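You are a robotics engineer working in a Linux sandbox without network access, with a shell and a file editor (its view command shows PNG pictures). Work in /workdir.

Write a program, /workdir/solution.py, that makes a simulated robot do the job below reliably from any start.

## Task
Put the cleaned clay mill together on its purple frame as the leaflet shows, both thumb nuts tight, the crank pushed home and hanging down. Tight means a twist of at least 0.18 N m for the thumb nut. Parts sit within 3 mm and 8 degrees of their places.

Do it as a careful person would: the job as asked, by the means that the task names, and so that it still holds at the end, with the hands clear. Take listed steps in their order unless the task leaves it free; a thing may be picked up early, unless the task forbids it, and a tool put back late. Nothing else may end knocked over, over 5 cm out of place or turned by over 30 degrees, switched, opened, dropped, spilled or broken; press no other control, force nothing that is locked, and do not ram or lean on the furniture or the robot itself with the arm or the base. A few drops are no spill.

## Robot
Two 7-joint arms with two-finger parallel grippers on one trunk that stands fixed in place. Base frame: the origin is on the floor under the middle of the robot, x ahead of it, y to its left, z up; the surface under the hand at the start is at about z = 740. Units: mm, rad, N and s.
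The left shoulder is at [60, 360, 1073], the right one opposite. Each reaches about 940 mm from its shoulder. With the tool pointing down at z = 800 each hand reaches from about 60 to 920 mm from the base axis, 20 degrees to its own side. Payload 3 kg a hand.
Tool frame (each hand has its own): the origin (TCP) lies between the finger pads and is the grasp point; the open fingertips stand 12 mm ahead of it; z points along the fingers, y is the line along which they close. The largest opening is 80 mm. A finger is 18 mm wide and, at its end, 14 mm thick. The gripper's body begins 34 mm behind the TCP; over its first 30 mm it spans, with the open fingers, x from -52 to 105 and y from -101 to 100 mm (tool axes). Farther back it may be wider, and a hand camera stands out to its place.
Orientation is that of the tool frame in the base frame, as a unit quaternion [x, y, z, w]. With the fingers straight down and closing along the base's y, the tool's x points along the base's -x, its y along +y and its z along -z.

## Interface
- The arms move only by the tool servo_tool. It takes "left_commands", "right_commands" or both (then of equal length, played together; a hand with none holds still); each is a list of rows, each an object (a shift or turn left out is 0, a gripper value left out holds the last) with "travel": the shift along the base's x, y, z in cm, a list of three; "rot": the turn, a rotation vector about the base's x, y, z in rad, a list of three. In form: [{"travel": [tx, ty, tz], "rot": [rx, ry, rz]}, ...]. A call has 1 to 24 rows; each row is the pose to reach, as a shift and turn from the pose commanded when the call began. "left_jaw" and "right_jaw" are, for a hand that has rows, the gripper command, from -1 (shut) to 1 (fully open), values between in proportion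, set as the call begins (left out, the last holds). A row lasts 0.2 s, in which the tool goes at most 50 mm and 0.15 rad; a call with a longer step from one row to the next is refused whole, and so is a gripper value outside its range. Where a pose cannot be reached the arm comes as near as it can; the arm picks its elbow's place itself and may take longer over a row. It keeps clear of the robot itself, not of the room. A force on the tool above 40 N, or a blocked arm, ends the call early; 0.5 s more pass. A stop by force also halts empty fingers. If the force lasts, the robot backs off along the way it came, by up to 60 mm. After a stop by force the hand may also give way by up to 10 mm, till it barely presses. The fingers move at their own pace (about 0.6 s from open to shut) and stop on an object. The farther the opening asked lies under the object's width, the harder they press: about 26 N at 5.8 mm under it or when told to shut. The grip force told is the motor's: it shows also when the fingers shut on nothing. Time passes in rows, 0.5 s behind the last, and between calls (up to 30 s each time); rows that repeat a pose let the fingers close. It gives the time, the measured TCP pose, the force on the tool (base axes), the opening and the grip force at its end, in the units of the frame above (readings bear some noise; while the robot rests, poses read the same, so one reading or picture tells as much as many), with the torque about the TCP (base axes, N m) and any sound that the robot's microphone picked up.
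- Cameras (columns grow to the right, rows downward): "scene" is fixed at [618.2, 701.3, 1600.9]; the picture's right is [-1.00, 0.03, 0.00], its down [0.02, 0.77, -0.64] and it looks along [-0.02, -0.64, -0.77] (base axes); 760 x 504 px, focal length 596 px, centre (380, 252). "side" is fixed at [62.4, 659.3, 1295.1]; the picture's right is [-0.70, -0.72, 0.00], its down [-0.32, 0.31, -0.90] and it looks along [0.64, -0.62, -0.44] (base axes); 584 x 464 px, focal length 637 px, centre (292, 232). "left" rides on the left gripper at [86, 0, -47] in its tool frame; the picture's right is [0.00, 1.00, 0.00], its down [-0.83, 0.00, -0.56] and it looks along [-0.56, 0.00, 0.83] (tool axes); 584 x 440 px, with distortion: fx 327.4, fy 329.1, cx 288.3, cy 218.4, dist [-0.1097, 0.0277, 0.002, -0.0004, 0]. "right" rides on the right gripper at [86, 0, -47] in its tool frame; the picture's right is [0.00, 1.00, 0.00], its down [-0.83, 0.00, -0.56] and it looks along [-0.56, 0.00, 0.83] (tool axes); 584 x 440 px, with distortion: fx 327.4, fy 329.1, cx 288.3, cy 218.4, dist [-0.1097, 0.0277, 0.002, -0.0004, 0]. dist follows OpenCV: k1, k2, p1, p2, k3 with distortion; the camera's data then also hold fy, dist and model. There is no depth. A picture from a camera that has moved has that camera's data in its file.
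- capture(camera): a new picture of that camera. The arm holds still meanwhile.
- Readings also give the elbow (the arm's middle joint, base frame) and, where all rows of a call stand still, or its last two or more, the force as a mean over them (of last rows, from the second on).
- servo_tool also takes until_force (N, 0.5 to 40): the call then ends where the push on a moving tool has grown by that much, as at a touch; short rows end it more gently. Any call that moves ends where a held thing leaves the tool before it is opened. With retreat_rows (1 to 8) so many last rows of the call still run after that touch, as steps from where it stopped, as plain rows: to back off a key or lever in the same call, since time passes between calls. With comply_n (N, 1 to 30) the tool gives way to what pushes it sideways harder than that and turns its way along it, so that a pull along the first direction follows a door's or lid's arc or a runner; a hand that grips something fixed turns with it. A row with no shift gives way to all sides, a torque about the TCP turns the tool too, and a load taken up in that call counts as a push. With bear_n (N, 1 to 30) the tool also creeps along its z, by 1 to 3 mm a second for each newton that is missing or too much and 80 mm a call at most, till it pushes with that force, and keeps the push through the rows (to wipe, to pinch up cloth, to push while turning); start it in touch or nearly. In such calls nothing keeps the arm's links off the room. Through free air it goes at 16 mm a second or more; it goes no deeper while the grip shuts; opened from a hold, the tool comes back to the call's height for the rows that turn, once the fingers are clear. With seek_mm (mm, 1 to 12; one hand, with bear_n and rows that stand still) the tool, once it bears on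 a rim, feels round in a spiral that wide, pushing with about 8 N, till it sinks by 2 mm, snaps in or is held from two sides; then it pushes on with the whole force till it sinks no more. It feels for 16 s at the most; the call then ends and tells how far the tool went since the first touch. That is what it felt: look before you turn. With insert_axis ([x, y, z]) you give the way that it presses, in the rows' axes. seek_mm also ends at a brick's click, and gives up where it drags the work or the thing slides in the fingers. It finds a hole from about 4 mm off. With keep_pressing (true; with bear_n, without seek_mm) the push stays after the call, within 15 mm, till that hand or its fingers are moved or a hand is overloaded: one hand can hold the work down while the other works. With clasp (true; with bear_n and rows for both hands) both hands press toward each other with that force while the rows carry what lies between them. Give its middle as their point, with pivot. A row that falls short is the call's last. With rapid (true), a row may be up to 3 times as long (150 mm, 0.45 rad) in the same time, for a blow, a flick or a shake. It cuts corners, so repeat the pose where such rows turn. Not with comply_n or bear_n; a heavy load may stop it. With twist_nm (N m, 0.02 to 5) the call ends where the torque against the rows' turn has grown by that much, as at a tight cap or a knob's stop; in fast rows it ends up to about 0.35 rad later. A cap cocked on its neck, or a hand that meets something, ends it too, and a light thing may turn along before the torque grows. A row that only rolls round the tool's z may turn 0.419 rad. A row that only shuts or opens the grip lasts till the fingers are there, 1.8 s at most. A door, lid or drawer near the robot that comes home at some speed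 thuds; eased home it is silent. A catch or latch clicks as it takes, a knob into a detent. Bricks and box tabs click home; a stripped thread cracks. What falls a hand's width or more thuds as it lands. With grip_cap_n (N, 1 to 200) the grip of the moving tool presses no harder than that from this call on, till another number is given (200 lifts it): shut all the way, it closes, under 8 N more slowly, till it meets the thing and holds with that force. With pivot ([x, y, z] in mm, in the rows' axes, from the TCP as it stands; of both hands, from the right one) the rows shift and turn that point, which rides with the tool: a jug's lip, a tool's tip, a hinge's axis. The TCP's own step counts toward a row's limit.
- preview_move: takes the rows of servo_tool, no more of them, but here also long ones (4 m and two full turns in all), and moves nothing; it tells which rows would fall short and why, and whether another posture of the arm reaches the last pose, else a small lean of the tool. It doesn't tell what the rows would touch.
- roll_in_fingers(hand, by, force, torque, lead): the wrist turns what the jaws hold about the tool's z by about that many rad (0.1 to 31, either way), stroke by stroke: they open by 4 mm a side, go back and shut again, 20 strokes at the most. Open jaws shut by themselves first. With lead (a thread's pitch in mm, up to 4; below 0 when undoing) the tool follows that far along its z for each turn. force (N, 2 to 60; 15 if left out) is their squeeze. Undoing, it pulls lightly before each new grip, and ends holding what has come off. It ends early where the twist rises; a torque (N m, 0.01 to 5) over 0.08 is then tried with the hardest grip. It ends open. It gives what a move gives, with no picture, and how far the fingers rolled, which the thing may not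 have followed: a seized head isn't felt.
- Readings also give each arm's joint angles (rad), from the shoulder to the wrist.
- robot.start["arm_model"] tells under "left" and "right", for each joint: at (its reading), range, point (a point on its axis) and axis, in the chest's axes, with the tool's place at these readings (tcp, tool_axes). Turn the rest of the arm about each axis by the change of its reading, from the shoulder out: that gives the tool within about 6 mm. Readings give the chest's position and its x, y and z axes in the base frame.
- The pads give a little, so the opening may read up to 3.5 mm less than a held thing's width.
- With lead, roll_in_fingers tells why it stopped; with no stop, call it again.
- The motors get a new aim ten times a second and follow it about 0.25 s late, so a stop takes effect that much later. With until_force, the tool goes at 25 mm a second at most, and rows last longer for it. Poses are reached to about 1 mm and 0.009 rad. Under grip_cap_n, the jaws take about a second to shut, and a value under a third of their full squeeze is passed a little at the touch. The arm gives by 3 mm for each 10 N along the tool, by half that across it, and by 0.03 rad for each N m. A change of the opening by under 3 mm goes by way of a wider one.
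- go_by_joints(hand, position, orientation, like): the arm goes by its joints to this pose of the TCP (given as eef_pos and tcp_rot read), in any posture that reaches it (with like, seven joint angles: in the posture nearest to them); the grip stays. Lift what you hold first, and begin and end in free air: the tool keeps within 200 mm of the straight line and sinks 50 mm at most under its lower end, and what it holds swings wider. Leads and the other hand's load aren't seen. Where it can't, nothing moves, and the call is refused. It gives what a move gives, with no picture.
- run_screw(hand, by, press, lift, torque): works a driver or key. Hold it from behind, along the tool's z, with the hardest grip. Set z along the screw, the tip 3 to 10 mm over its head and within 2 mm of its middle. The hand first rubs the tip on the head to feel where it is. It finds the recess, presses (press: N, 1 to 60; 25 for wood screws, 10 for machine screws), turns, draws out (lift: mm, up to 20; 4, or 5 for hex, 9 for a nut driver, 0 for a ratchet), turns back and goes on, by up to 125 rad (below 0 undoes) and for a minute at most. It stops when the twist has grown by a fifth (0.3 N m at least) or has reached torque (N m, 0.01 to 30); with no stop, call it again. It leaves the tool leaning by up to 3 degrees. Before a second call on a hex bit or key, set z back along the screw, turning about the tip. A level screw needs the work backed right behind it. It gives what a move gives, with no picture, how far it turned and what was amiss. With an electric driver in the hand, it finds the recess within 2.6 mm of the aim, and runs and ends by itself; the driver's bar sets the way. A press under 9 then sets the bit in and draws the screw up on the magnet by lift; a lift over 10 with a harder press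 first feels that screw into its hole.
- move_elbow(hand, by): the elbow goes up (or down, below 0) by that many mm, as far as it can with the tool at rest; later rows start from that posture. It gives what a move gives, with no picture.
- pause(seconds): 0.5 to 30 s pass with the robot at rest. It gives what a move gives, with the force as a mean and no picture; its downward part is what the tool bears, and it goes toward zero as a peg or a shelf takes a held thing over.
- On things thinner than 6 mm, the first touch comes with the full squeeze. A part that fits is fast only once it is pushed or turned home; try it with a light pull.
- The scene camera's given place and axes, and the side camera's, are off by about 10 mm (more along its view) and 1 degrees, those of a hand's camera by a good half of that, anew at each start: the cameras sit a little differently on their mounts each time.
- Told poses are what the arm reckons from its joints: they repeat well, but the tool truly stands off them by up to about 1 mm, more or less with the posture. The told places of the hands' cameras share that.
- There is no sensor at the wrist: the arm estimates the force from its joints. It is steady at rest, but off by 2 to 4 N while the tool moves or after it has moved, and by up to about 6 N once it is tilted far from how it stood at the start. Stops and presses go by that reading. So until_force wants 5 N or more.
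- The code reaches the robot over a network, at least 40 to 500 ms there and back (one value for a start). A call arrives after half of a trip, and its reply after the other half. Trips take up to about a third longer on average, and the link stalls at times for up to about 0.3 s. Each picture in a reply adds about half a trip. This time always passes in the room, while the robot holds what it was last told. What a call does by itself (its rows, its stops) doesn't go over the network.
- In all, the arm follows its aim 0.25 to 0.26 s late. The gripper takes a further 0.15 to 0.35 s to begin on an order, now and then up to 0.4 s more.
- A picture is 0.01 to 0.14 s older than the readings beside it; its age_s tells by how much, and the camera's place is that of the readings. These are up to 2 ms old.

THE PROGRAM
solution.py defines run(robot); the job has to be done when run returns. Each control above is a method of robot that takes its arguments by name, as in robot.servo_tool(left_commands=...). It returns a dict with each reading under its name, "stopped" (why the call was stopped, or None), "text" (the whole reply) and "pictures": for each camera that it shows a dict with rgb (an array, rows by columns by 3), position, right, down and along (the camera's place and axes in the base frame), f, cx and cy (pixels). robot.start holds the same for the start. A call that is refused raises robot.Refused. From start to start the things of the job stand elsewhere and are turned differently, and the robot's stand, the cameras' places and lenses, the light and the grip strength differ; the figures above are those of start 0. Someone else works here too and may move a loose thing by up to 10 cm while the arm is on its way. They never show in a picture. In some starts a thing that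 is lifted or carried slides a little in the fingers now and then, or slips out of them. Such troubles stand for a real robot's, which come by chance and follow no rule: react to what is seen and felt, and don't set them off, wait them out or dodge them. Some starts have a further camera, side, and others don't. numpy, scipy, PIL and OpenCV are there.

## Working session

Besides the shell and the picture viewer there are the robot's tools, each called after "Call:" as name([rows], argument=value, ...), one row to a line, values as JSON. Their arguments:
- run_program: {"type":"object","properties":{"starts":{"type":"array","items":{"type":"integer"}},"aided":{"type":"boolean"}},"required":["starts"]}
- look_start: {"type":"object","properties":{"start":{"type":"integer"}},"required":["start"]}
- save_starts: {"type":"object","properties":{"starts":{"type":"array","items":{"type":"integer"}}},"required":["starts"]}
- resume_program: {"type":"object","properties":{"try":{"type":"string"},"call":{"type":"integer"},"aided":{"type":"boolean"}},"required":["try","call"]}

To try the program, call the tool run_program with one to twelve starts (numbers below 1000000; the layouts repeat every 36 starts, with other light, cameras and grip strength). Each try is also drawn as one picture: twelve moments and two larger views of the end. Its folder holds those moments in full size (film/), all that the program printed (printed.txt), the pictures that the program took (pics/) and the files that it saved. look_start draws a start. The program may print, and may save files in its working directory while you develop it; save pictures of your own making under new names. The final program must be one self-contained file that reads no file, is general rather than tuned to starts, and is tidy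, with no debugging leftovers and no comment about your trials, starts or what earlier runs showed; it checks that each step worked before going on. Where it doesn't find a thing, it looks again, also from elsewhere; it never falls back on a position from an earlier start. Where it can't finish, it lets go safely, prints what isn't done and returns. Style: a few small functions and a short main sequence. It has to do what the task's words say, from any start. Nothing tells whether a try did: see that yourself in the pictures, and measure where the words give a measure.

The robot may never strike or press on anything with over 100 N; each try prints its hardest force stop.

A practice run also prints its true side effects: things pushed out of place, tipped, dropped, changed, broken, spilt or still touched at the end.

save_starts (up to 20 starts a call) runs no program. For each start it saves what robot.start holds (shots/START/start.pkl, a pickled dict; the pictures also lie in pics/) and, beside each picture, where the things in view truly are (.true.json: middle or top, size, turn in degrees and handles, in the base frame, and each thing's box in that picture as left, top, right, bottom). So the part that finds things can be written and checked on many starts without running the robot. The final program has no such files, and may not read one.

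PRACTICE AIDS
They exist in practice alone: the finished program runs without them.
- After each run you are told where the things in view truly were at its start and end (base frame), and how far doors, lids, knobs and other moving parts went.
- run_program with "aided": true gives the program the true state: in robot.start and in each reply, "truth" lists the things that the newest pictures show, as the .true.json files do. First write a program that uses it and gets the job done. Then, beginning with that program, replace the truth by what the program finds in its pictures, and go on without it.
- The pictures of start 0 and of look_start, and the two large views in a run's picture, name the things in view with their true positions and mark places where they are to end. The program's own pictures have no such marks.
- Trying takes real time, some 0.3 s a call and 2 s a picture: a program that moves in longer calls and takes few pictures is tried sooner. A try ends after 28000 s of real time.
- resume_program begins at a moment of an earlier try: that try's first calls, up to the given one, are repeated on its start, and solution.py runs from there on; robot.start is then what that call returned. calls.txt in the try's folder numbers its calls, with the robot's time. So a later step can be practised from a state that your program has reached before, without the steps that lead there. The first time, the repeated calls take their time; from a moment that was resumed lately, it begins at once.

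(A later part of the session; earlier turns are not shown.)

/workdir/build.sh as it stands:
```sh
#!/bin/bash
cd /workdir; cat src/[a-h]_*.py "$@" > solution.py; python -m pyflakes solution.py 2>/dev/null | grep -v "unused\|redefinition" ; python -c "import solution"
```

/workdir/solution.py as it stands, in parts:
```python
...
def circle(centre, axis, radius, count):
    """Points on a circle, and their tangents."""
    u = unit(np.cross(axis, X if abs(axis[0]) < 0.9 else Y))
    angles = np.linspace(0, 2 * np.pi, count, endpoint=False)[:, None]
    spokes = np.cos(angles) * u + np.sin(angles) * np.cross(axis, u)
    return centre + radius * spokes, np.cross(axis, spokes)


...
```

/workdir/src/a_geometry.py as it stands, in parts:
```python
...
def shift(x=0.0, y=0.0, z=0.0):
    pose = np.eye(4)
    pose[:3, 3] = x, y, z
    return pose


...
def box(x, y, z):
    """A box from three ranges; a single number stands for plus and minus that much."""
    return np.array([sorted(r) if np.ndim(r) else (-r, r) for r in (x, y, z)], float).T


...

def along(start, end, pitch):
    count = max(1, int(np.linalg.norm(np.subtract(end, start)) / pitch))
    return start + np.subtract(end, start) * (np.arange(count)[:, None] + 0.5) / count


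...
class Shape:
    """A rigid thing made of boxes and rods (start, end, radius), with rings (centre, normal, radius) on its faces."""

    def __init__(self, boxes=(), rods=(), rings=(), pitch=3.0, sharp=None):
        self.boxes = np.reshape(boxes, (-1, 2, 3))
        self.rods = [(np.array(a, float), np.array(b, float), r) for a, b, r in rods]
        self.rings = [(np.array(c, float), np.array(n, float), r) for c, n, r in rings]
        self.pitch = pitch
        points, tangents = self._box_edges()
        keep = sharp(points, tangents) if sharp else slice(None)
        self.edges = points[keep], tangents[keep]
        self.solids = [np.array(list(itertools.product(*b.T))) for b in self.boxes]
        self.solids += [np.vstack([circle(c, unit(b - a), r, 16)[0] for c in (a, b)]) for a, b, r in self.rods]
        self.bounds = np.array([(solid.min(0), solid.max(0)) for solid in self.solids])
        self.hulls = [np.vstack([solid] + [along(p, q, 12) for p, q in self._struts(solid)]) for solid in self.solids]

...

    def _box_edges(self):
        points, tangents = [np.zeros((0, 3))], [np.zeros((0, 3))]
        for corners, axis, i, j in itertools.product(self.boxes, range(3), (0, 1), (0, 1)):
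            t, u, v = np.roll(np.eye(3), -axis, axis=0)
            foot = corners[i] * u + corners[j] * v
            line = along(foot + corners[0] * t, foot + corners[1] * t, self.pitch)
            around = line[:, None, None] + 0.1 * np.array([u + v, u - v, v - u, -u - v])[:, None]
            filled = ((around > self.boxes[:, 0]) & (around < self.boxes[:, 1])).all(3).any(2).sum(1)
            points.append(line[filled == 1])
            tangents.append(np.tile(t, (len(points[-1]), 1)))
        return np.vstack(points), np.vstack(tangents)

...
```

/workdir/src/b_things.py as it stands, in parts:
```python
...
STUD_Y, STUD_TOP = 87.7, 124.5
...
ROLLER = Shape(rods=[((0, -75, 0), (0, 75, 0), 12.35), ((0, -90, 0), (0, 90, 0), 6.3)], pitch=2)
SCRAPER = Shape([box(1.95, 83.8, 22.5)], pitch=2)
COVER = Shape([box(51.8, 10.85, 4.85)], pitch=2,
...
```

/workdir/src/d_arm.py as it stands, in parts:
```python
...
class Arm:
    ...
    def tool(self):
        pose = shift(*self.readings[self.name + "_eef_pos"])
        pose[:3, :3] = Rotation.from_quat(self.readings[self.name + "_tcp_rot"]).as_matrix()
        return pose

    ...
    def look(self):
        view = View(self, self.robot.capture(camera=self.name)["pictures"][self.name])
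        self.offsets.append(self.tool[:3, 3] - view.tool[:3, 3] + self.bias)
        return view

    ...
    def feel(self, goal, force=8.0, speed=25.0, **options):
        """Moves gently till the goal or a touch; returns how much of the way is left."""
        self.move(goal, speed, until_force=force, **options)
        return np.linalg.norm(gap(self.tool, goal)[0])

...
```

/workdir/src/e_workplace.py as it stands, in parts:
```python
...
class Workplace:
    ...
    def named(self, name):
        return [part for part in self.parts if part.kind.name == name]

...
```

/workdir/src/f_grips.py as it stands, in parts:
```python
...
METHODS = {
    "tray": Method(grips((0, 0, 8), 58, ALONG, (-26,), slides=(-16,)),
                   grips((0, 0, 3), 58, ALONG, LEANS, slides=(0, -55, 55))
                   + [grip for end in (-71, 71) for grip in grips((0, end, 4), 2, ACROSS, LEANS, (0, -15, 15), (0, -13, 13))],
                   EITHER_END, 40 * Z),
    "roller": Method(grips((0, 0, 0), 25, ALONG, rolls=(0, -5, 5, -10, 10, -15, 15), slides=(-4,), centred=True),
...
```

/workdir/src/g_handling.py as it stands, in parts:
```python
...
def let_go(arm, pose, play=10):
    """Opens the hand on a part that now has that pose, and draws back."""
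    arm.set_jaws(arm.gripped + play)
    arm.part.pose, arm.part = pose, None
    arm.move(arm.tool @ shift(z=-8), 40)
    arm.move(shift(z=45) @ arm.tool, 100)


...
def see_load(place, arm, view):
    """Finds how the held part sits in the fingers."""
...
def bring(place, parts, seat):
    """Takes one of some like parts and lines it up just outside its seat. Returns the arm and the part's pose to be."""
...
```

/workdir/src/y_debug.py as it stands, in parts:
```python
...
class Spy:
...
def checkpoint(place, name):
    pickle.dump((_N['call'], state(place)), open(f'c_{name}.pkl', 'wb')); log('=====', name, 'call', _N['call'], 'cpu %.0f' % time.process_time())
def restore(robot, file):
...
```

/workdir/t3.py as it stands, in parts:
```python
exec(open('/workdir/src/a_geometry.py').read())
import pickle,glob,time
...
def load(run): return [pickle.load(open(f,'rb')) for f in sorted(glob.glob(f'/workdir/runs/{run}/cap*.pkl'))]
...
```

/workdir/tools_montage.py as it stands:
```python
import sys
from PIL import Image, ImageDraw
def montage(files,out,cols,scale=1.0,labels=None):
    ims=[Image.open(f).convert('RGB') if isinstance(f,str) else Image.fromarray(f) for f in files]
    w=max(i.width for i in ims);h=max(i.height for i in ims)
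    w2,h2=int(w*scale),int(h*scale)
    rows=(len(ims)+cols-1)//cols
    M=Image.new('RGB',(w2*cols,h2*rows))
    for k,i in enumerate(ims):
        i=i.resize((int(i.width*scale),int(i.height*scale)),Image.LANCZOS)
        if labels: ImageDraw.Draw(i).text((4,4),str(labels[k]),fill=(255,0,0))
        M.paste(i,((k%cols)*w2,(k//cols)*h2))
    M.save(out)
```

```bash
cd /workdir && cat src/f_grips.py src/g_handling.py src/y_debug.py src/z_try.py
```

```text
# ---------------------------------------------------------------- choosing grips

HOVER = 55.0


class Grip:
    """A tool pose on a part, with the pads at a point or slid ahead of it.

    Fingers that come down askew turn the part as they shut: pose is the grip before that, hold after.
    A leaning hand dips no deeper than an upright one, unless it has to hold a round part by its middle.
    """

    def __init__(self, point, width, yaw, numbers, limits, axes=np.eye(4), centred=False):
        self.remake = lambda change: Grip(point, width, yaw, np.clip(numbers + change, *limits), limits, axes, centred)
        pitch, roll, slide, skew = numbers
        sin, cos = (wave(np.radians(np.abs([pitch, roll, skew]))) for wave in (np.sin, np.cos))
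        self.width, self.opening = width, (width + 11 + 18 * sin[2]) / cos[2]
        lift = 0 if centred else 9 * sin[0] + (self.opening / 2 + 14.5) * sin[1] - 8.4 * (1 - cos[0] * cos[1])
        pads = apply(shift(*point) @ turn(Z, yaw), (slide, 0, lift))
        self.pose, self.hold = (axes @ hand_pose(pads, yaw + more, pitch, roll) @ shift(z=-PAD) for more in (skew, 0))
        self.cost = np.abs(numbers) @ (1 / 40, 1 / 30, 1 / 60, 1 / 20)


def grips(point, width, yaws, pitches=(0,), rolls=(0,), slides=(0,), skews=(0,), **manner):
    table = np.array(list(itertools.product(pitches, rolls, slides, skews)))
    return [Grip(point, width, yaw, row, (table.min(0), table.max(0)), **manner) for yaw in yaws for row in table]


# fitting: grips to put a part in with; fetching: grips that only move it; turns: its ways of sitting, with their costs.
Method = namedtuple("Method", "fitting fetching turns entry")
ALONG, ACROSS, ANY_WAY = (90, -90), (0, 180), range(0, 360, 30)
LEANS = (0, 7, -7, 15, -15, -25, -35, -48)
EITHER_END = [(turn(Z, yaw), 0) for yaw in ACROSS]
METHODS = {
    "tray": Method(grips((0, 0, 8), 58, ALONG, (-26,), slides=(-16,)),
                   grips((0, 0, 3), 58, ALONG, LEANS, slides=(0, -55, 55))
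                   + [grip for end in (-71, 71) for grip in grips((0, end, 4), 2, ACROSS, LEANS, (0, -15, 15), (0, -13, 13))],
                   EITHER_END, 40 * Z),
    "roller": Method(grips((0, 0, 0), 25, ALONG, rolls=(0, -5, 5, -10, 10, -15, 15), slides=(-4,), centred=True),
                     grips((0, 0, 0), 25, ALONG, (0, -15), (0, -15, 15), (0, -15, 15), centred=True),
                     [(turn(Y, roll) @ end, abs(roll) / 80) for roll in range(-65, 66, 5) for end, _ in EITHER_END], 24 * Z),
    "scraper": Method(grips((0, 0, 21), 4, ALONG, (0, -15, -30), slides=(-18,)), [], EITHER_END, 48 * Z),
    "cover": Method(grips((0, 0, 5.4), 22, ACROSS, LEANS[:7], slides=(0, -20, 20)),
                    grips((0, 0, 5.2), 22, ACROSS, LEANS, (0, -5, 5), (0, -48, 48), (0, -20, 20, -45, 45)), EITHER_END, 22 * Z),
    "nut": Method(grips((0, 0, 4), 27, ANY_WAY), grips((0, 0, 2.5), 27, range(0, 360, 15), LEANS, (0, -8, 8)),
                  [(turn(Z, yaw), 0) for yaw in ANY_WAY], 13 * Z),
    "crank": Method(grips((-60, -41, 1.5), 17, (90,), (20,), axes=turn(Y, -90)),
                    grips((-60, -34, 1.5), 17, ALONG, LEANS, axes=turn(Y, -90))
                    + grips((-30, -9.5, 3), 6.5, ACROSS, LEANS, axes=turn(Y, -90)), [(turn(Y, 90), 0)], -27 * Y)}
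IMPOSSIBLE = 50.0


def strain(arm, tools, openings, cloud, ways_out):
    """How tight a fit each tool pose and the ways out of it are for the arm."""
    total, openings = np.zeros(len(tools)), np.broadcast_to(openings, len(tools))
    for way_out in (lambda tool: tool, *ways_out):
        left = np.flatnonzero(total < IMPOSSIBLE + 20)
        if len(left):
            room, spare = arm.room([way_out(tools[i]) for i in left], openings[left], cloud)
            tight = 3 * np.exp(-room / 4) + 3 * np.exp(-spare / 0.2) + IMPOSSIBLE * ((room < 0.2) | (spare < 0.01))
            total[left] = np.maximum(total[left], tight)
    return total


def cost_to_pick(arm, options, pose, cloud):
    ways_out = [lambda tool: tool @ shift(z=-20), lambda tool: tool @ shift(z=-HOVER), lambda tool: shift(z=30) @ tool]
    tools, openings, costs = zip(*((pose @ grip.pose, grip.opening, grip.cost) for grip in options))
    return strain(arm, tools, openings, cloud, ways_out) + costs


def best_turn(arm, hold, opening, method, seat, cloud):
    """The easiest of the ways in which a part, held like that, may sit in its seat, and its cost."""
    tools = [arm.frame @ seat @ turned @ hold for turned, _ in method.turns]
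    costs = strain(arm, tools, opening, cloud, [lambda tool: shift(*arm.frame[:3, :3] @ method.entry) @ tool])
    costs += [cost for _, cost in method.turns]
    return seat @ method.turns[costs.argmin()][0], costs.min()


def best_grip(arm, options, pose, cloud):
    """The cheapest grip and its cost; where all are tight, small changes of the best ones are tried too."""
    options, costs, random = list(options), cost_to_pick(arm, options, pose, cloud), np.random.default_rng(0)
    for scale in (3, 3, 2, 2, 1, 1, 0.5):
        if 2.5 < costs.min() < 2000:
            options += [options[i].remake(scale * random.normal(0, (2, 1, 4, 3))) for i in np.repeat(costs.argsort()[:10], 6)]
            costs = np.r_[costs, cost_to_pick(arm, options[len(costs):], pose, cloud)]
    return options[costs.argmin()], costs.min()


# ---------------------------------------------------------------- taking and putting

def take(place, part, arm, grip):
    """Picks a part up, after a last look at it."""
    place.travel(arm, part.pose @ grip.pose @ shift(z=-HOVER), grip.opening)
    if not place.confirm(part, arm.look()):
        raise Trouble(f"the {part.kind.name} is no longer where it was")
    goal = part.pose @ grip.pose
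    arm.move(goal @ shift(z=-HOVER + 10))
    if arm.feel(goal) > 3:
        raise Trouble(f"the hand met something above the {part.kind.name}")
    arm.set_jaws(0)
    if abs(arm.opening - grip.width) > 6:
        raise Trouble(f"the fingers missed the {part.kind.name}")
    arm.part, arm.held, arm.gripped, part.pose = part, inverse(grip.hold), arm.opening, None
    arm.move(shift(z=30) @ arm.tool, 40)


def let_go(arm, pose, play=10):
    """Opens the hand on a part that now has that pose, and draws back."""
    arm.set_jaws(arm.gripped + play)
    arm.part.pose, arm.part = pose, None
    arm.move(arm.tool @ shift(z=-8), 40)
    arm.move(shift(z=45) @ arm.tool, 100)


def free_spot(place, arm):
    """A pose on the open table, within easy reach of the hands, for the part that an arm holds."""
    cloud, method, lie = place.cloud(), METHODS[arm.part.kind.name], arm.part.kind.lies[0]
    spots = np.array(list(itertools.product(range(420, 660, 30), range(-300, 301, 30))))
    space = np.array([np.linalg.norm(cloud[:, :2] - spot, axis=1).min() for spot in spots])
    spots = spots[np.argsort(np.linalg.norm(spots - (540, 0), axis=1) / 5 - np.minimum(space, 130))[:4]]
    poses = [shift(*spot, TABLE) @ turn(Z, yaw) @ lie.pose for spot in spots for yaw in ANY_WAY]
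    costs = strain(arm, [pose @ inverse(arm.held) for pose in poses], arm.gripped + 10, cloud, [])
    plain = sorted(method.fitting, key=lambda grip: grip.cost)[:2]
    for taker in place.arms:
        costs += [min(cost_to_pick(taker, plain, pose, cloud).min(), 5) for pose in poses]
    return poses[costs.argmin()]


def fetch(place, part):
    """Moves a part from an awkward place to the open table."""
    options = METHODS[part.kind.name].fetching
    arm, grip, cost = min(((arm, *best_grip(arm, options, part.pose, place.cloud())) for arm in place.arms),
                          key=lambda plan: plan[2])
    if cost > IMPOSSIBLE:
        raise Trouble(f"no hand can get at the {part.kind.name}")
    take(place, part, arm, grip)
    spot = free_spot(place, arm)
    place.travel(arm, shift(z=30) @ spot @ grip.hold)
    arm.feel(spot @ grip.hold)
    let_go(arm, spot)


def plan_fitting(place, parts, seat):
    """The part, arm and grip that fill a seat most easily, or None if no part can go straight in."""
    method, plans = METHODS[parts[0].kind.name], []
    for part, arm in itertools.product(parts, place.arms):
        costs, cloud = cost_to_pick(arm, method.fitting, part.pose, place.cloud()), place.cloud(part)
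        order = [(costs[i], method.fitting[i]) for i in costs.argsort() if costs[i] < IMPOSSIBLE]
        totals = ((cost + best_turn(arm, grip.hold, grip.width + 4, method, seat, cloud)[1], part, arm, grip)
                  for cost, grip in order)
        plans += itertools.islice((plan for plan in totals if plan[0] < IMPOSSIBLE), 4)
    return min(plans, key=lambda plan: plan[0])[1:] if plans else None


def see_load(place, arm, view):
    """Finds how the held part sits in the fingers."""
    shape = arm.part.kind.shape
    pose, support = refine([view], shape, view.tool @ arm.held, (1.5, 1, 0.5, 0.3, 1, 0.7),
                           [(20, None), (14, None), *FINE], about=view.tool @ shift(z=PAD))
    arm.held = inverse(view.tool) @ pose
    return support


def see_frame(place, view):
    """The frame's pose as this view has it."""
    screens = place.things() + [(shape, view.tool @ pose) for shape, pose in view.arm.loads]
    return refine([view], FRAME, view.arm.frame, (0.5, 0.5, 0.2, 0.03, 0.03, 0.3), FINE, screens,
                  about=view.arm.frame @ shift(z=CHEEK_TOP))[0]


def line_up(place, arm, target):
    """Brings the held part to a pose in the frame's axes, judging both by the same picture."""
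    for _ in range(4):
        view = arm.look()
        see_load(place, arm, view)
        frame = see_frame(place, view)
        change = frame @ target @ inverse(view.tool @ arm.held)
        corners = apply(frame @ target, np.vstack(arm.part.kind.shape.solids))
        if abs(apply(change, corners) - corners).max() < 0.3:
            break
        arm.move(change @ arm.tool, 30)
    return frame


def bring(place, parts, seat):
    """Takes one of some like parts and lines it up just outside its seat. Returns the arm and the part's pose to be."""
    method = METHODS[parts[0].kind.name]
    plan = plan_fitting(place, parts, seat)
    if plan is None:
        fetch(place, parts[0])
        plan = plan_fitting(place, parts, seat)
    part, arm, grip = plan
    take(place, part, arm, grip)
    see_load(place, arm, arm.look())
    seat, _ = best_turn(arm, inverse(arm.held), grip.width + 4, method, seat, place.cloud())
    place.travel(arm, arm.frame @ shift(*method.entry + 8 * unit(method.entry)) @ seat @ inverse(arm.held))
    line_up(place, arm, shift(*method.entry) @ seat)
    return arm, seat


# ================================================================ DEBUG (dev only)
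import pickle, time, os, traceback
np.set_printoptions(suppress=True, linewidth=200, precision=2)
_LOG = open('log.txt', 'w')
_N = {'call': 0, 'pic': 0}
def log(*a):
    print(*a, file=_LOG, flush=True)
def six(T):
    return np.r_[T[:3, 3], np.degrees(Rotation.from_matrix(T[:3, :3]).as_rotvec())].round(2)
class Spy:
    def __init__(self, robot):
        self.robot, self.start, self.Refused = robot, robot.start, robot.Refused
    def __getattr__(self, name):
        def call(**k):
            r = getattr(self.robot, name)(**k); _N['call'] += 1
            if name == 'capture':
                _N['picture'] = r['pictures'][k['camera']]; return r
            h = k.get('hand') or ('left' if 'left_commands' in k else 'right')
            rows = k.get(h + '_commands')
            opts = {a: (round(b, 2) if isinstance(b, float) else b) for a, b in k.items() if 'commands' not in a}
            known = ('left_', 'right_', 'chest', 'time_s', 'text', 'pictures', 'truth', 'left joints', 'right joints')
            extra = {a: b for a, b in r.items() if not a.startswith(known) and b is not None}
            log(f"#{_N['call']} t{r.get('time_s', 0):.0f} {h[0]}", name if not rows else f"{len(rows)}r {(np.array(rows[-1]['travel']) * 10).round(1)}", opts or '',
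                '->', r.get(h + '_eef_pos'), 'F', r.get(h + '_contact_force'), 'M', r.get(h + '_wrist_torque'), 'o', r.get(h + '_opening'), r.get(h + '_grasp_force'), extra or '')
            return r
        return call
_look = Arm.look
def _look2(self):
    v = _look(self); v.n = _N['call']
    pickle.dump(dict(arm=self.name, picture={k: x for k, x in _N['picture'].items()}, opening=self.opening, state=state(_N['place'], False)), open(f'v{v.n:03d}.pkl', 'wb'))
    return v
Arm.look = _look2
_NAMES = {id(globals()[n]): n for n in 'FRAME TRAY ROLLER SCRAPER COVER NUT CRANK LEAFLET'.split()}
_refine = refine
def refine(views, shape, pose, *a, **k):
    p, s = _refine(views, shape, pose, *a, **k)
    if len(views) == 1 and hasattr(views[0], 'n'):
        v = views[0]; d = gap(pose, p)
        log(f"   v{v.n} {_NAMES.get(id(shape))} sup {s:.2f} moved", d[0], np.degrees(d[1]), 'at', p[:3, 3])
        c = inverse(v.pose) @ p; q = apply(c, shape.outline(inverse(c)[:3, 3])[0])
        with open(f'o{v.n:03d}.pkl', 'ab') as f: pickle.dump((_NAMES.get(id(shape)), s, v.pixels(q[q[:, 2] > 5])), f)
    return p, s
def state(place, full=True):
    return dict(arms=[{k: (place.parts.index(v) if k == 'part' and v is not None else v) for k, v in vars(a).items() if k not in ('robot', 'readings')} for a in place.arms],
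                parts=[{k: v for k, v in vars(p).items() if k != 'kind'} for p in place.parts], frame=place.frame,
                fixed=[p for _, p in place.fixed], clutter=place.clutter if full else None)
def checkpoint(place, name):
    pickle.dump((_N['call'], state(place)), open(f'c_{name}.pkl', 'wb')); log('=====', name, 'call', _N['call'], 'cpu %.0f' % time.process_time())
def restore(robot, file):
    _N['call'], s = pickle.load(open(file, 'rb'))
    place = Workplace.__new__(Workplace); readings = dict(robot.start)
    place.parts = [Part(kind) for kind in KINDS for _ in range(kind.count)]
    for p, d in zip(place.parts, s['parts']): vars(p).update(d)
    place.arms = [Arm.__new__(Arm) for _ in range(2)]
    for a, d in zip(place.arms, s['arms']):
        vars(a).update(d, robot=robot, readings=readings); a.part = None if a.part is None else place.parts[a.part]
    place.frame, place.fixed, place.clutter = s['frame'], list(zip((LEAFLET_BULK, REST), s['fixed'])), s['clutter']
    _N['place'] = place
    return place


SEATS=[('tray',shift(z=15)),('roller',shift(13.5,0,AXLE)),('roller',shift(-13.5,0,AXLE+1)),('scraper',shift(41.85,0,87)),('scraper',shift(-41.85,0,87)),
 ('cover',shift(0,STUD_Y,110.6)),('cover',shift(0,-STUD_Y,110.6))]
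def run(robot):
    robot = Spy(robot)
    place = _N['place'] = Workplace(robot)
    try:
        survey(place); checkpoint(place, 'survey'); done = []
        for k, (name, seat) in enumerate(SEATS):
            arm, seat = bring(place, [p for p in place.named(name) if p not in done], seat)
            part = arm.part; done.append(part)
            left = arm.feel(shift(*-METHODS[name].entry) @ arm.tool, 8, 15)
            print(name, arm.name, 'left %.1f' % left)
            see_load(place, arm, arm.look())
            if name == 'scraper': seat = shift(z=-4.2) @ seat
            let_go(arm, arm.frame @ seat, 7)
            v = arm.look(); f = see_frame(place, v)
            refine([v], part.kind.shape, f @ seat, (1, 1, 3, 1, 1, 1), [(14, None), *FINE], place.screens(part))
            checkpoint(place, f'{k}{name}')
    except Trouble as t:
        print(t)
```

```bash
cd /workdir && cat show.py lg.sh; ls runs; ls runs/008_start0 | head -100; ./lg.sh 008_start0 101 146
```

```text
"""show.py RUN n n n ... [cols] : overlays of the fits in these views"""
import sys,pickle,os,glob,numpy as np,cv2
from tools_montage import montage
d=glob.glob('/workdir/runs/'+sys.argv[1])[0]; ims=[]; lab=[]
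args=[a for a in sys.argv[2:] if '=' not in a]; o=dict(a.split('=') for a in sys.argv[2:] if '=' in a)
allv=sorted(int(os.path.basename(f)[1:-4]) for f in glob.glob(d+'/v*.pkl')); ns=[]
for a in args: ns+=[n for n in allv if int(a.split('-')[0])<=n<=int(a.split('-')[-1])]
for n in ns:
    im=pickle.load(open(f'{d}/v{n:03d}.pkl','rb'))['picture']['rgb'].copy()
    im=np.uint8(np.clip(im*min(2,130/np.median(im)),0,255)) if o.get('gain','1')=='1' else im
    fits={}
    if os.path.exists(f'{d}/o{n:03d}.pkl') and o.get('raw')!='1':
        with open(f'{d}/o{n:03d}.pkl','rb') as f:
            while f.peek(1):
                name,s,px=pickle.load(f)
                if s>=fits.get(name,(-1,))[0]: fits[name]=(s,px)
    for name,(s,px) in fits.items():
        for u,v in px:
            if abs(u)<2000 and abs(v)<2000: cv2.circle(im,(int(round(u)),int(round(v))),1,(0,255,0) if name=='FRAME' else (255,0,0),-1)
    ims.append(im[::-1,::-1].copy()); lab.append(f'{n} '+' '.join(f'{k}{v[0]:.2f}' for k,v in fits.items()))
montage(ims,'/workdir/tmp/a.png',int(o.get('c',4)),float(o.get('s',.75)),lab)
#!/bin/bash
# lg.sh RUN from to  (call numbers)
awk -v a=$2 -v b=$3 '/^#/{n=substr($1,2)+0} n>=a && n<=b' /workdir/runs/$1/log.txt | sed -e "s/(the readings are from after the stop)//; s/; the commanded pose is now the measured one//; s/, / /g; s/  */ /g; s/\[ /[/g; s/ \]/]/g; s/'//g; s/\(left\|right\)_jaw/jaw/; s/until_force/uf/" | sed "s/ M \[[^]]*\]//; s/stopped in row//; s/the force on the tool changed.*/touch/" | cut -c1-${4:-230}
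003_start0
004_start0
005_start0
006_start0
007_start0
007_start16
007_start19
007_start2
007_start21
007_start24
007_start25
007_start3
007_start33
007_start34
007_start7
007_start9
008_start0
c_0tray.pkl
c_1roller.pkl
c_2roller.pkl
c_3scraper.pkl
c_4scraper.pkl
c_5cover.pkl
c_survey.pkl
calls.txt
film
film.png
log.txt
o035.pkl
o040.pkl
o042.pkl
o044.pkl
o046.pkl
o048.pkl
o051.pkl
o055.pkl
o059.pkl
o064.pkl
o066.pkl
o068.pkl
o070.pkl
o072.pkl
o075.pkl
o079.pkl
o081.pkl
o086.pkl
o088.pkl
o090.pkl
o092.pkl
o094.pkl
o097.pkl
o101.pkl
o103.pkl
o108.pkl
o110.pkl
o112.pkl
o114.pkl
o116.pkl
o119.pkl
o123.pkl
o125.pkl
o130.pkl
o132.pkl
o134.pkl
o136.pkl
o138.pkl
o141.pkl
o145.pkl
o147.pkl
o152.pkl
o154.pkl
o156.pkl
o158.pkl
o160.pkl
o163.pkl
o167.pkl
o171.pkl
pics
printed.txt
solution.py
v002.pkl
v004.pkl
v006.pkl
v008.pkl
v010.pkl
v012.pkl
v014.pkl
v016.pkl
v018.pkl
v020.pkl
v022.pkl
v024.pkl
v026.pkl
v028.pkl
v030.pkl
v032.pkl
v035.pkl
v040.pkl
v042.pkl
v044.pkl
v046.pkl
v048.pkl
v051.pkl
v055.pkl
v059.pkl
v064.pkl
v066.pkl
v068.pkl
v070.pkl
v072.pkl
v075.pkl
v079.pkl
v081.pkl
v086.pkl
v088.pkl
v090.pkl
v092.pkl
#102 t166 l 14r [-88.7 291.7 -31.4] {jaw: -0.62} -> [592.0 295.5 850.0] F [1.2 0.3 1.2] o 15.5 0.0 
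 v103 SCRAPER sup 0.97 moved [0.77 0.06 0.] [0. -0. -0.14] at [595.5 277.67 770.24]
#104 t167 l 2r [0.4 -0.1 -10.2] -> [591.8 294.4 839.4] F [0.9 0.3 0.7] o 15.5 0.1 
#105 t170 l 10r [0.6 1. -44.6] {uf: 8.0} -> [593.0 296.0 794.6] F [1.9 -1.1 1.5] o 15.5 0.1 
#106 t172 l 5r [0. 0. 0.] {jaw: -1.0} -> [593.0 296.0 794.6] F [1.7 -1.3 1.7] o 3.2 26.4 
#107 t173 l 5r [0. 0. 30.] -> [592.3 296.0 824.7] F [1.2 -0.5 0.1] o 3.2 26.1 
 v108 SCRAPER sup 0.83 moved [-0.07 0.15 0.03] [0.53 0.55 -0.05] at [595.57 278.54 800.02]
#109 t177 l 13r [154.2 -278.4 82.6] -> [746.3 17.2 906.9] F [3.0 -0.6 -1.1] o 3.2 26.0 
 v110 SCRAPER sup 0.95 moved [0.02 0.65 0.06] [0.66 -0.02 -0.11] at [746.7 -0.57 882.84]
 v110 FRAME sup 0.93 moved [0.18 -0.36 -0.02] [-0.01 0. -0.01] at [704.97 -0.91 739.94]
#111 t178 l 3r [0.1 -0.1 -8.] -> [747.2 17.8 899.2] F [3.3 0.8 -0.6] o 3.2 25.9 
 v112 SCRAPER sup 0.92 moved [0. 0.23 0.02] [0.97 -0.01 -0.01] at [747.3 0.26 875.16]
 v112 FRAME sup 0.95 moved [0.13 -0.16 -0.12] [-0.01 0. 0.01] at [704.91 -0.71 739.83]
#113 t179 l 2r [-0.6 -0.5 -0.6] -> [746.0 17.3 899.1] F [2.9 0.6 -0.9] o 3.2 25.9 
 v114 SCRAPER sup 0.90 moved [0.01 0.47 -0.06] [0.8 0. -0.03] at [746.38 -0.32 874.77]
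 v114 FRAME sup 0.97 moved [0.2 -0.26 -0.27] [-0.01 -0. -0.03] at [704.98 -0.82 739.69]
#115 t180 l 2r [0.5 -0.1 -0.3] -> [746.4 17.0 899.0] F [2.5 0.1 -0.2] o 3.2 25.9 
 v116 SCRAPER sup 0.90 moved [0.02 -0.07 0.05] [0.28 -0.03 -0.01] at [746.52 -0.88 875.22]
 v116 FRAME sup 0.94 moved [-0.06 -0.22 -0.06] [-0.01 0. -0.01] at [704.73 -0.78 739.89]
#117 t182 l 2r [0.1 0.3 -0.4] -> [746.4 17.0 897.8] F [2.2 0.0 0.2] o 3.2 25.7 
#118 t186 l 18r [0. 0. -48.] {uf: 8} -> [747.3 17.8 852.2] F [-0.8 3.2 6.4] o 3.4 26.0 
 v119 SCRAPER sup 0.50 moved [-0.05 -0.31 0.28] [0.06 0.3 0.09] at [747.39 -0.86 829.1]
#120 t189 l 5r [0. 0. 0.] {jaw: -0.74} -> [747.3 17.7 852.2] F [2.3 -0.2 1.9] o 10.4 0.1 
#121 t190 l 2r [-0.1 0.6 8.] -> [747.2 17.7 857.9] F [2.3 0.4 1.8] o 10.4 0.1 
#122 t191 l 4r [0. 0. 45.] -> [746.5 17.8 903.4] F [2.1 -0.8 1.7] o 10.4 0.0 
 v123 FRAME sup 0.96 moved [0.29 -0.31 -0.05] [-0.01 0. -0.04] at [705.08 -0.86 739.91]
 v123 SCRAPER sup 0.71 moved [0.19 0.35 -0.33] [-0.66 0.1 0.04] at [747.11 -0.48 822.38]
===== 3scraper call 123 cpu 27
#124 t195 l 12r [-199.2 269.9 -53.5] {jaw: -0.62} -> [547.6 287.9 850.0] F [2.3 0.0 1.0] o 15.5 0.0 
 v125 SCRAPER sup 0.97 moved [0.54 0.19 0.] [0. -0. -0.13] at [551.01 270.13 770.29]
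#126 t196 l 2r [0.3 -0. -10.1] -> [547.8 287.4 839.8] F [1.9 0.0 1.8] o 15.5 0.1 
#127 t199 l 10r [0.1 0.5 -44.9] {uf: 8.0} -> [548.0 287.9 794.5] F [1.5 -0.5 1.5] o 15.5 0.0 
#128 t201 l 5r [0. 0. 0.] {jaw: -1.0} -> [548.0 288.0 794.6] F [1.4 -0.1 1.7] o 3.2 26.3 
#129 t202 l 5r [0. 0. 30.] -> [548.0 288.2 824.4] F [0.4 -2.1 0.8] o 3.2 26.1 
 v130 SCRAPER sup 0.80 moved [-0.04 0.53 0.06] [0.66 0.41 -0.07] at [551.29 271.18 799.61]
#131 t205 l 11r [114.7 -271. 82.9] -> [662.8 17.4 907.5] F [1.7 -0.9 1.9] o 3.2 25.8 
 v132 SCRAPER sup 0.83 moved [-0.02 0.39 -0.08] [1.34 0.03 -0.07] at [662.96 0.04 882.77]
 v132 FRAME sup 0.84 moved [-0.18 0.12 -0.25] [-0. 0. 0.04] at [704.61 -0.44 739.7]
#133 t207 l 3r [-0.3 -0. -8.4] -> [662.7 16.9 898.8] F [2.0 -1.4 1.1] o 3.2 26.5 
 v134 SCRAPER sup 0.82 moved [0.01 0.26 -0.13] [1.08 -0.02 -0.04] at [662.94 -0.92 874.43]
 v134 FRAME sup 0.85 moved [-0.1 -0.09 -0.19] [0. -0. 0.03] at [704.68 -0.65 739.77]
#135 t208 l 2r [-0.1 0.8 -0.] -> [662.6 18.0 899.6] F [1.7 -1.4 1.2] o 3.2 26.2 
 v136 SCRAPER sup 0.87 moved [0.02 0.3 -0.15] [0.81 0.06 -0.01] at [662.95 0.07 875.76]
 v136 FRAME sup 0.86 moved [-0.05 0.07 -0.02] [0. -0. 0.02] at [704.73 -0.49 739.94]
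#137 t209 l 2r [-0.1 -0.3 -1.1] -> [662.9 18.0 897.8] F [0.6 -1.4 1.9] o 3.2 25.9 
 v138 SCRAPER sup 0.86 moved [0.03 0.14 0.07] [0.31 0.04 0.] at [663.11 -0.39 874.19]
 v138 FRAME sup 0.87 moved [0.07 -0.2 -0.06] [0. -0. 0.04] at [704.86 -0.76 739.89]
#139 t210 l 2r [-0.1 -0.3 0.6] -> [662.6 17.9 898.8] F [0.5 -0.9 1.3] o 3.2 26.1 
#140 t214 l 18r [0. 0. -48.] {uf: 8} -> [662.5 18.6 852.0] F [1.2 2.5 4.3] o 3.4 25.9 
 v141 SCRAPER sup 0.47 moved [0.26 -0.28 0.03] [-0.39 0.1 0.1] at [663.41 -0.03 828.66]
#142 t217 l 5r [0. 0. 0.] {jaw: -0.74} -> [662.5 18.7 851.9] F [1.4 -0.3 1.1] o 10.4 0.1 
#143 t218 l 3r [-0.1 0.7 8.] -> [662.1 18.3 858.6] F [1.6 -0.4 0.5] o 10.4 0.0 
#144 t219 l 4r [0. 0. 45.] -> [662.2 18.4 903.2] F [1.5 0.0 2.5] o 10.4 0.1 
 v145 FRAME sup 0.87 moved [-0.18 -0.21 -0.18] [0.01 0. 0.01] at [704.6 -0.76 739.77]
 v145 SCRAPER sup 0.73 moved [0.09 0.37 0.09] [-0.71 0.1 0.12] at [662.85 -0.42 822.67]
===== 4scraper call 145 cpu 28
#146 t224 l 12r [-153.9 38.1 -94.3] {jaw: -0.18} -> [508.4 56.1 809.3] F [2.5 -0.6 1.6] o 33.5 0.1 
 v147 COVER sup 0.98 moved [-0.47 -0.37 -0.02] [0. -0. 0.13] at [507.86 56.1 744.85]
```

View /workdir/start0/pics/000_scene.png

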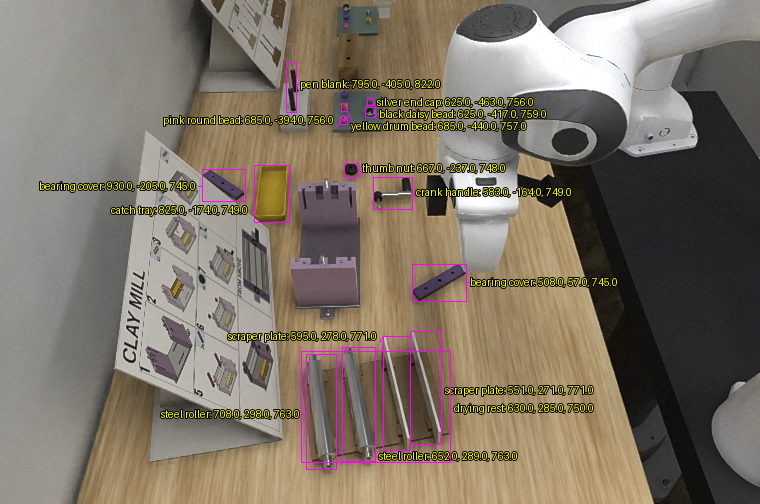

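```bash
cd /workdir && python show.py 008_start0 116 119 123 145 c=2 s=1.3 raw=1; ls runs/008_start0/film; cat runs/008_start0/printed.txt; sed -n 115,125p runs/008_start0/calls.txt
```

```text
00_0s.png
01_18s.png
02_32s.png
03_75s.png
04_96s.png
05_112s.png
06_133s.png
07_150s.png
08_179s.png
09_210s.png
10_237s.png
11_278s.png
tray right left 2.2
roller left left 1.0
roller left left 0.2
scraper left left 2.7
scraper left left 1.4
cover left left 0.9
the right arm was stopped on its way (stopped in row 13 (right hand): the force on the tool passed its limit at 40 N (the readings are from after the stop); the commanded pose is now the measured one)
115 180.4 s servo_tool
116 180.4 s capture
117 181.6 s servo_tool
118 185.8 s servo_tool
119 185.9 s capture
120 188.7 s servo_tool
121 189.7 s servo_tool
122 191.1 s servo_tool
123 191.2 s capture
124 195.0 s servo_tool
125 195.1 s capture
```

View /workdir/tmp/a.png

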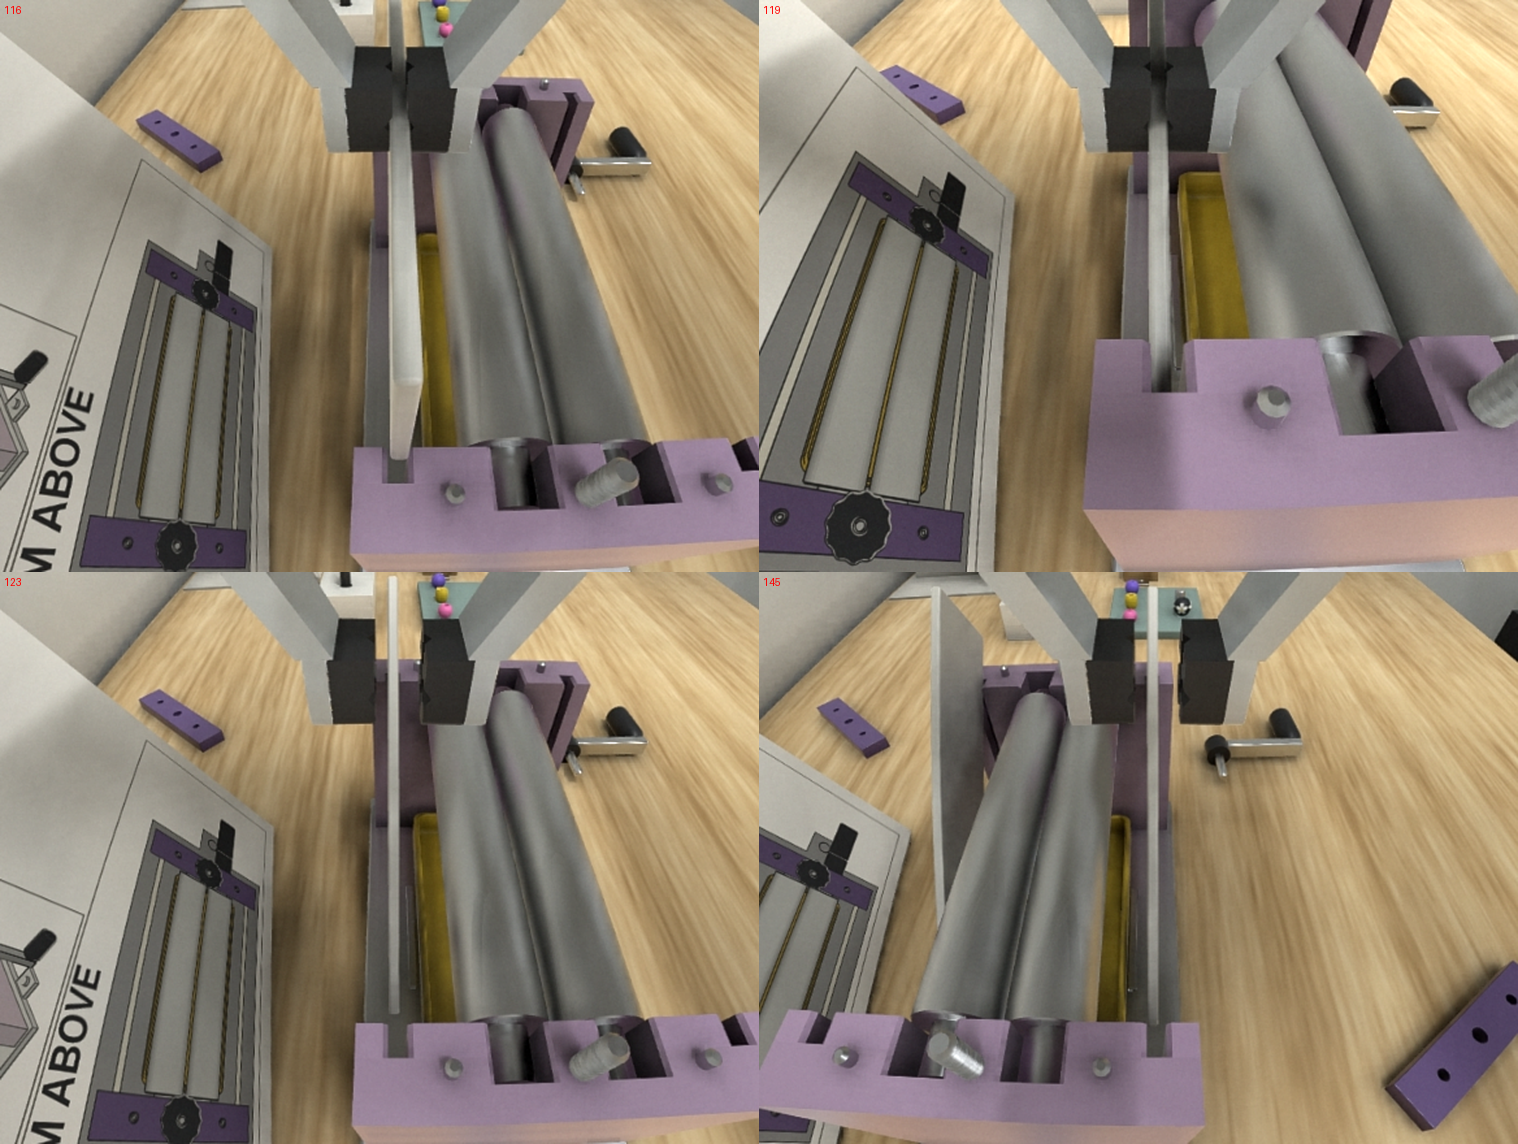

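```bash
cd /workdir && cat > tmp/x.py <<'E'
import pickle,numpy as np,cv2,glob
from solution import *
d='runs/008_start0/'
def im(n): return pickle.load(open(d+f'v{n:03d}.pkl','rb'))['picture']['rgb']
def ov(n,name):
    out=None
    with open(d+f'o{n:03d}.pkl','rb') as f:
        while f.peek(1):
            nm,s,px=pickle.load(f)
            if nm==name: out=px
    return out
tiles=[]
for n,(x0,y0,w,h) in [(108,(240,40,100,150)),(116,(240,40,100,150)),(103,(240,40,100,150))]:
    k=5; t=cv2.resize(im(n)[y0:y0+h,x0:x0+w],None,fx=k,fy=k,interpolation=cv2.INTER_CUBIC)
    for u,v in ov(n,'SCRAPER'): cv2.circle(t,(int((u-x0+.5)*k),int((v-y0+.5)*k)),2,(255,0,0),-1)
    tiles.append(t[::-1,::-1])
a=np.hstack(tiles)
b=np.hstack([cv2.resize(im(n)[::-1,::-1],(750,565)) for n in (103,81)])
cv2.imwrite('tmp/a.png',np.vstack([a,b])[...,::-1])
E
python - < tmp/x.py; python -c "
import json,glob
f=sorted(glob.glob('shots/0/pics/*.true.json'))[0]; print(str(json.load(open(f)))[:900])"
```

```text
{'time_s': 0.0, 'things': [{'name': 'steel roller', 'centre': [652.0, 289.0, 763.0], 'size': [25.0, 25.0, 180.0], 'yaw': -170.0, 'tilt': 90, 'foot_top_z': [750.0, 775.0], 'box': [291, 207, 440, 246]}, {'name': 'scraper plate', 'centre': [551.0, 271.0, 771.0], 'size': [168.0, 4.0, 46.0], 'yaw': -80.0, 'tilt': 0, 'foot_top_z': [748.0, 793.0], 'box': [281, 128, 452, 177]}, {'name': 'bearing cover', 'centre': [930.0, -205.0, 745.0], 'size': [22.0, 104.0, 10.0], 'yaw': -131.0, 'tilt': 0, 'foot_top_z': [740.0, 750.0], 'box': [55, 326, 88, 361]}, {'name': 'steel roller', 'centre': [708.0, 298.0, 763.0], 'size': [25.0, 25.0, 180.0], 'yaw': 10.0, 'tilt': 90, 'foot_top_z': [750.0, 775.0], 'box': [298, 244, 437, 279]}, {'name': 'scraper plate', 'centre': [595.0, 278.0, 771.0], 'size': [168.0, 4.0, 46.0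], 'yaw': -80.0, 'tilt': 0, 'foot_top_z': [748.0, 793.0], 'box': [288, 166, 448, 213]}, {'name': '
```

View /workdir/tmp/a.png

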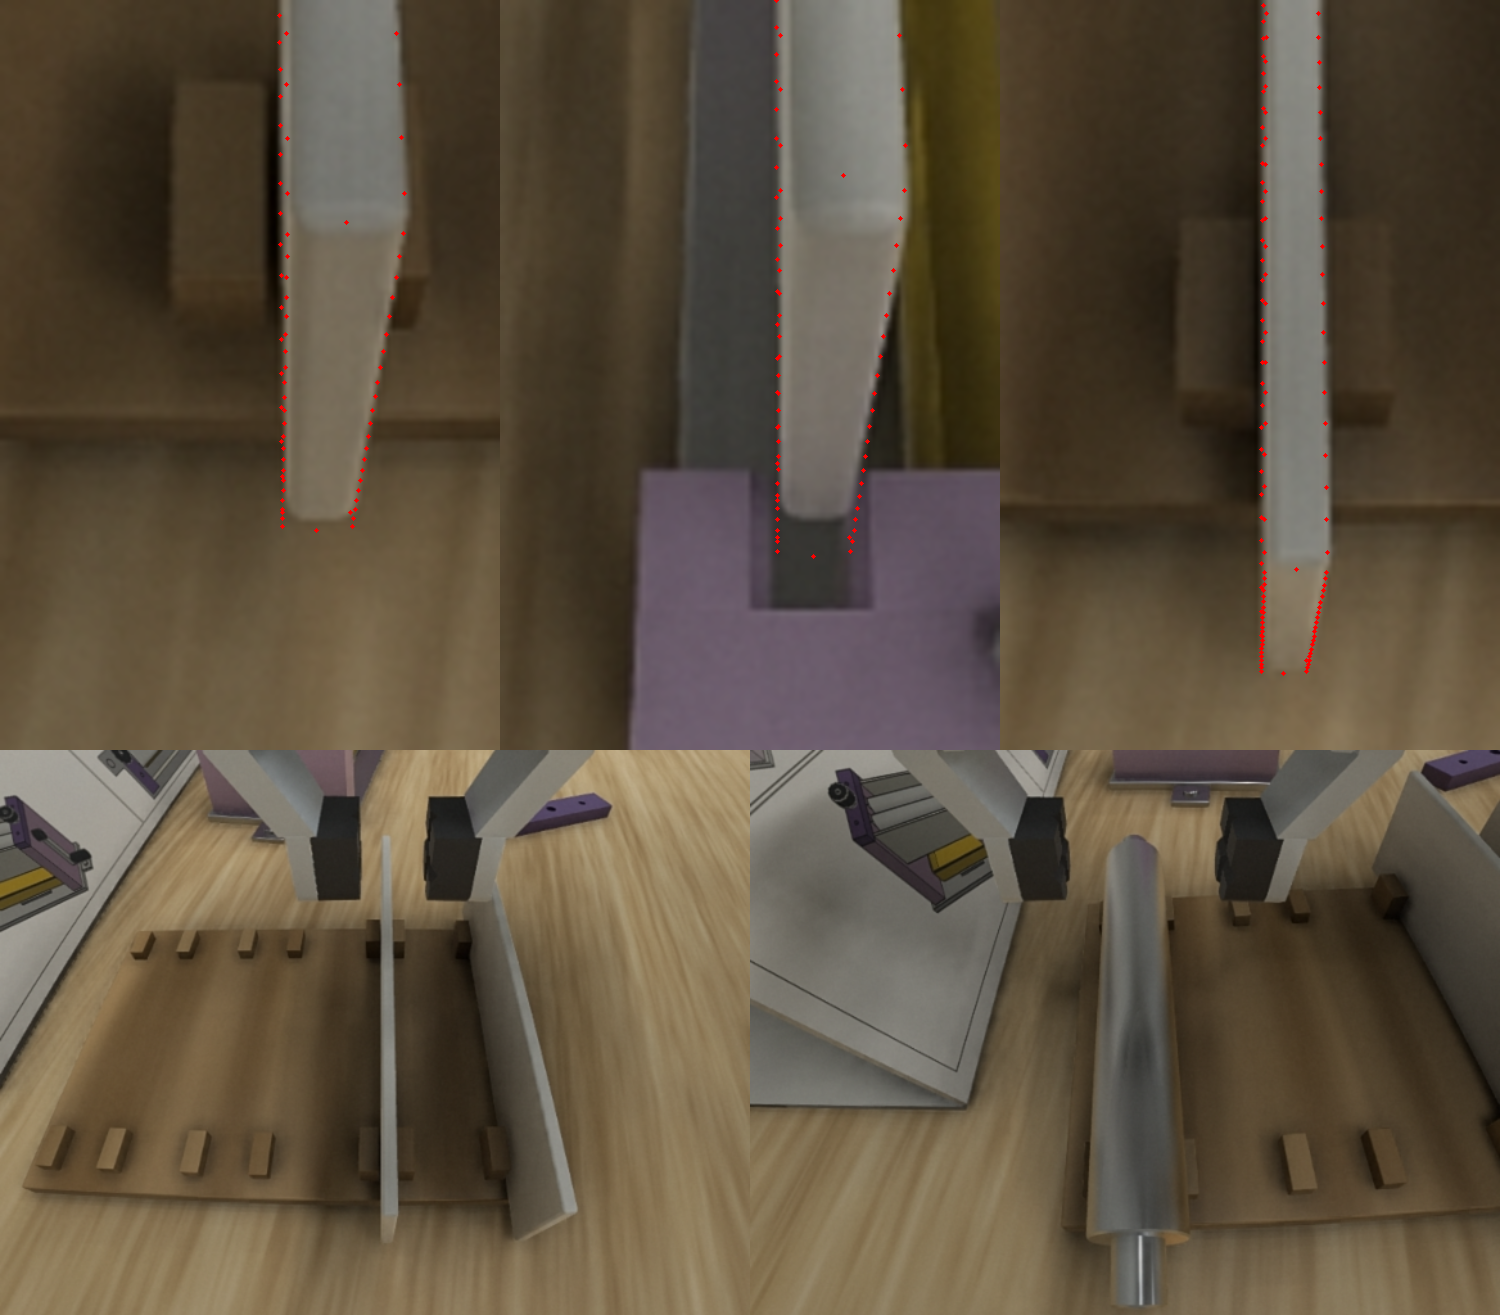

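```bash
cd /workdir && python - <<'E'
import re
p='src/a_geometry.py'; s=open(p).read()
s=s.replace('''def along(start, end, pitch):
    count = max(1, int''','''def along(start, end, pitch, least=1):
    count = max(least, int''')
s=s.replace("rings=(), pitch=3.0, sharp=None):","rings=(), pitch=3.0, least=1, sharp=None):")
s=s.replace("self._box_edges()","self._box_edges(least)").replace("def _box_edges(self):","def _box_edges(self, least):")
s=s.replace("foot + corners[1] * t, self.pitch)","foot + corners[1] * t, self.pitch, least)")
open(p,'w').write(s)
p='src/b_things.py'; s=open(p).read()
s=s.replace("SCRAPER = Shape([box(1.95, 83.8, 22.5)], pitch=2)","SCRAPER = Shape([box(1.9, 83.8, 22.5)], pitch=6, least=8)")
open(p,'w').write(s)
E
cat > src/z_try.py <<'E'


def run(robot):
    robot = Spy(robot)
    place = restore(robot, '/workdir/runs/008_start0/c_5cover.pkl')
    try:
        arm, seat = bring(place, place.named('nut'), shift(0, STUD_Y, 123.6))
        part = arm.part
        left = arm.feel(shift(*-METHODS['nut'].entry) @ arm.tool, 6, 8)
        print(arm.name, 'left %.1f' % left)
        see_load(place, arm, arm.look())
        checkpoint(place, 'nuton')
        for k in range(5):
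            r = robot.roll_in_fingers(hand=arm.name, by=6.3 if k == 0 else 31, force=15, torque=0.25, lead=1.0)
            arm.readings.update(r)
            print([l for l in r['text'].split('\n') if not l.startswith(('left', 'right', 'chest'))], arm.tool[:3, 3])
            arm.look()
            if k > 0 and r['stopped']: break
        let_go(arm, arm.frame @ seat, 7)
        arm.look()
    except Trouble as t:
        print(t)
E
./build.sh src/y_debug.py src/z_try.py
```

```text
(no output)
```

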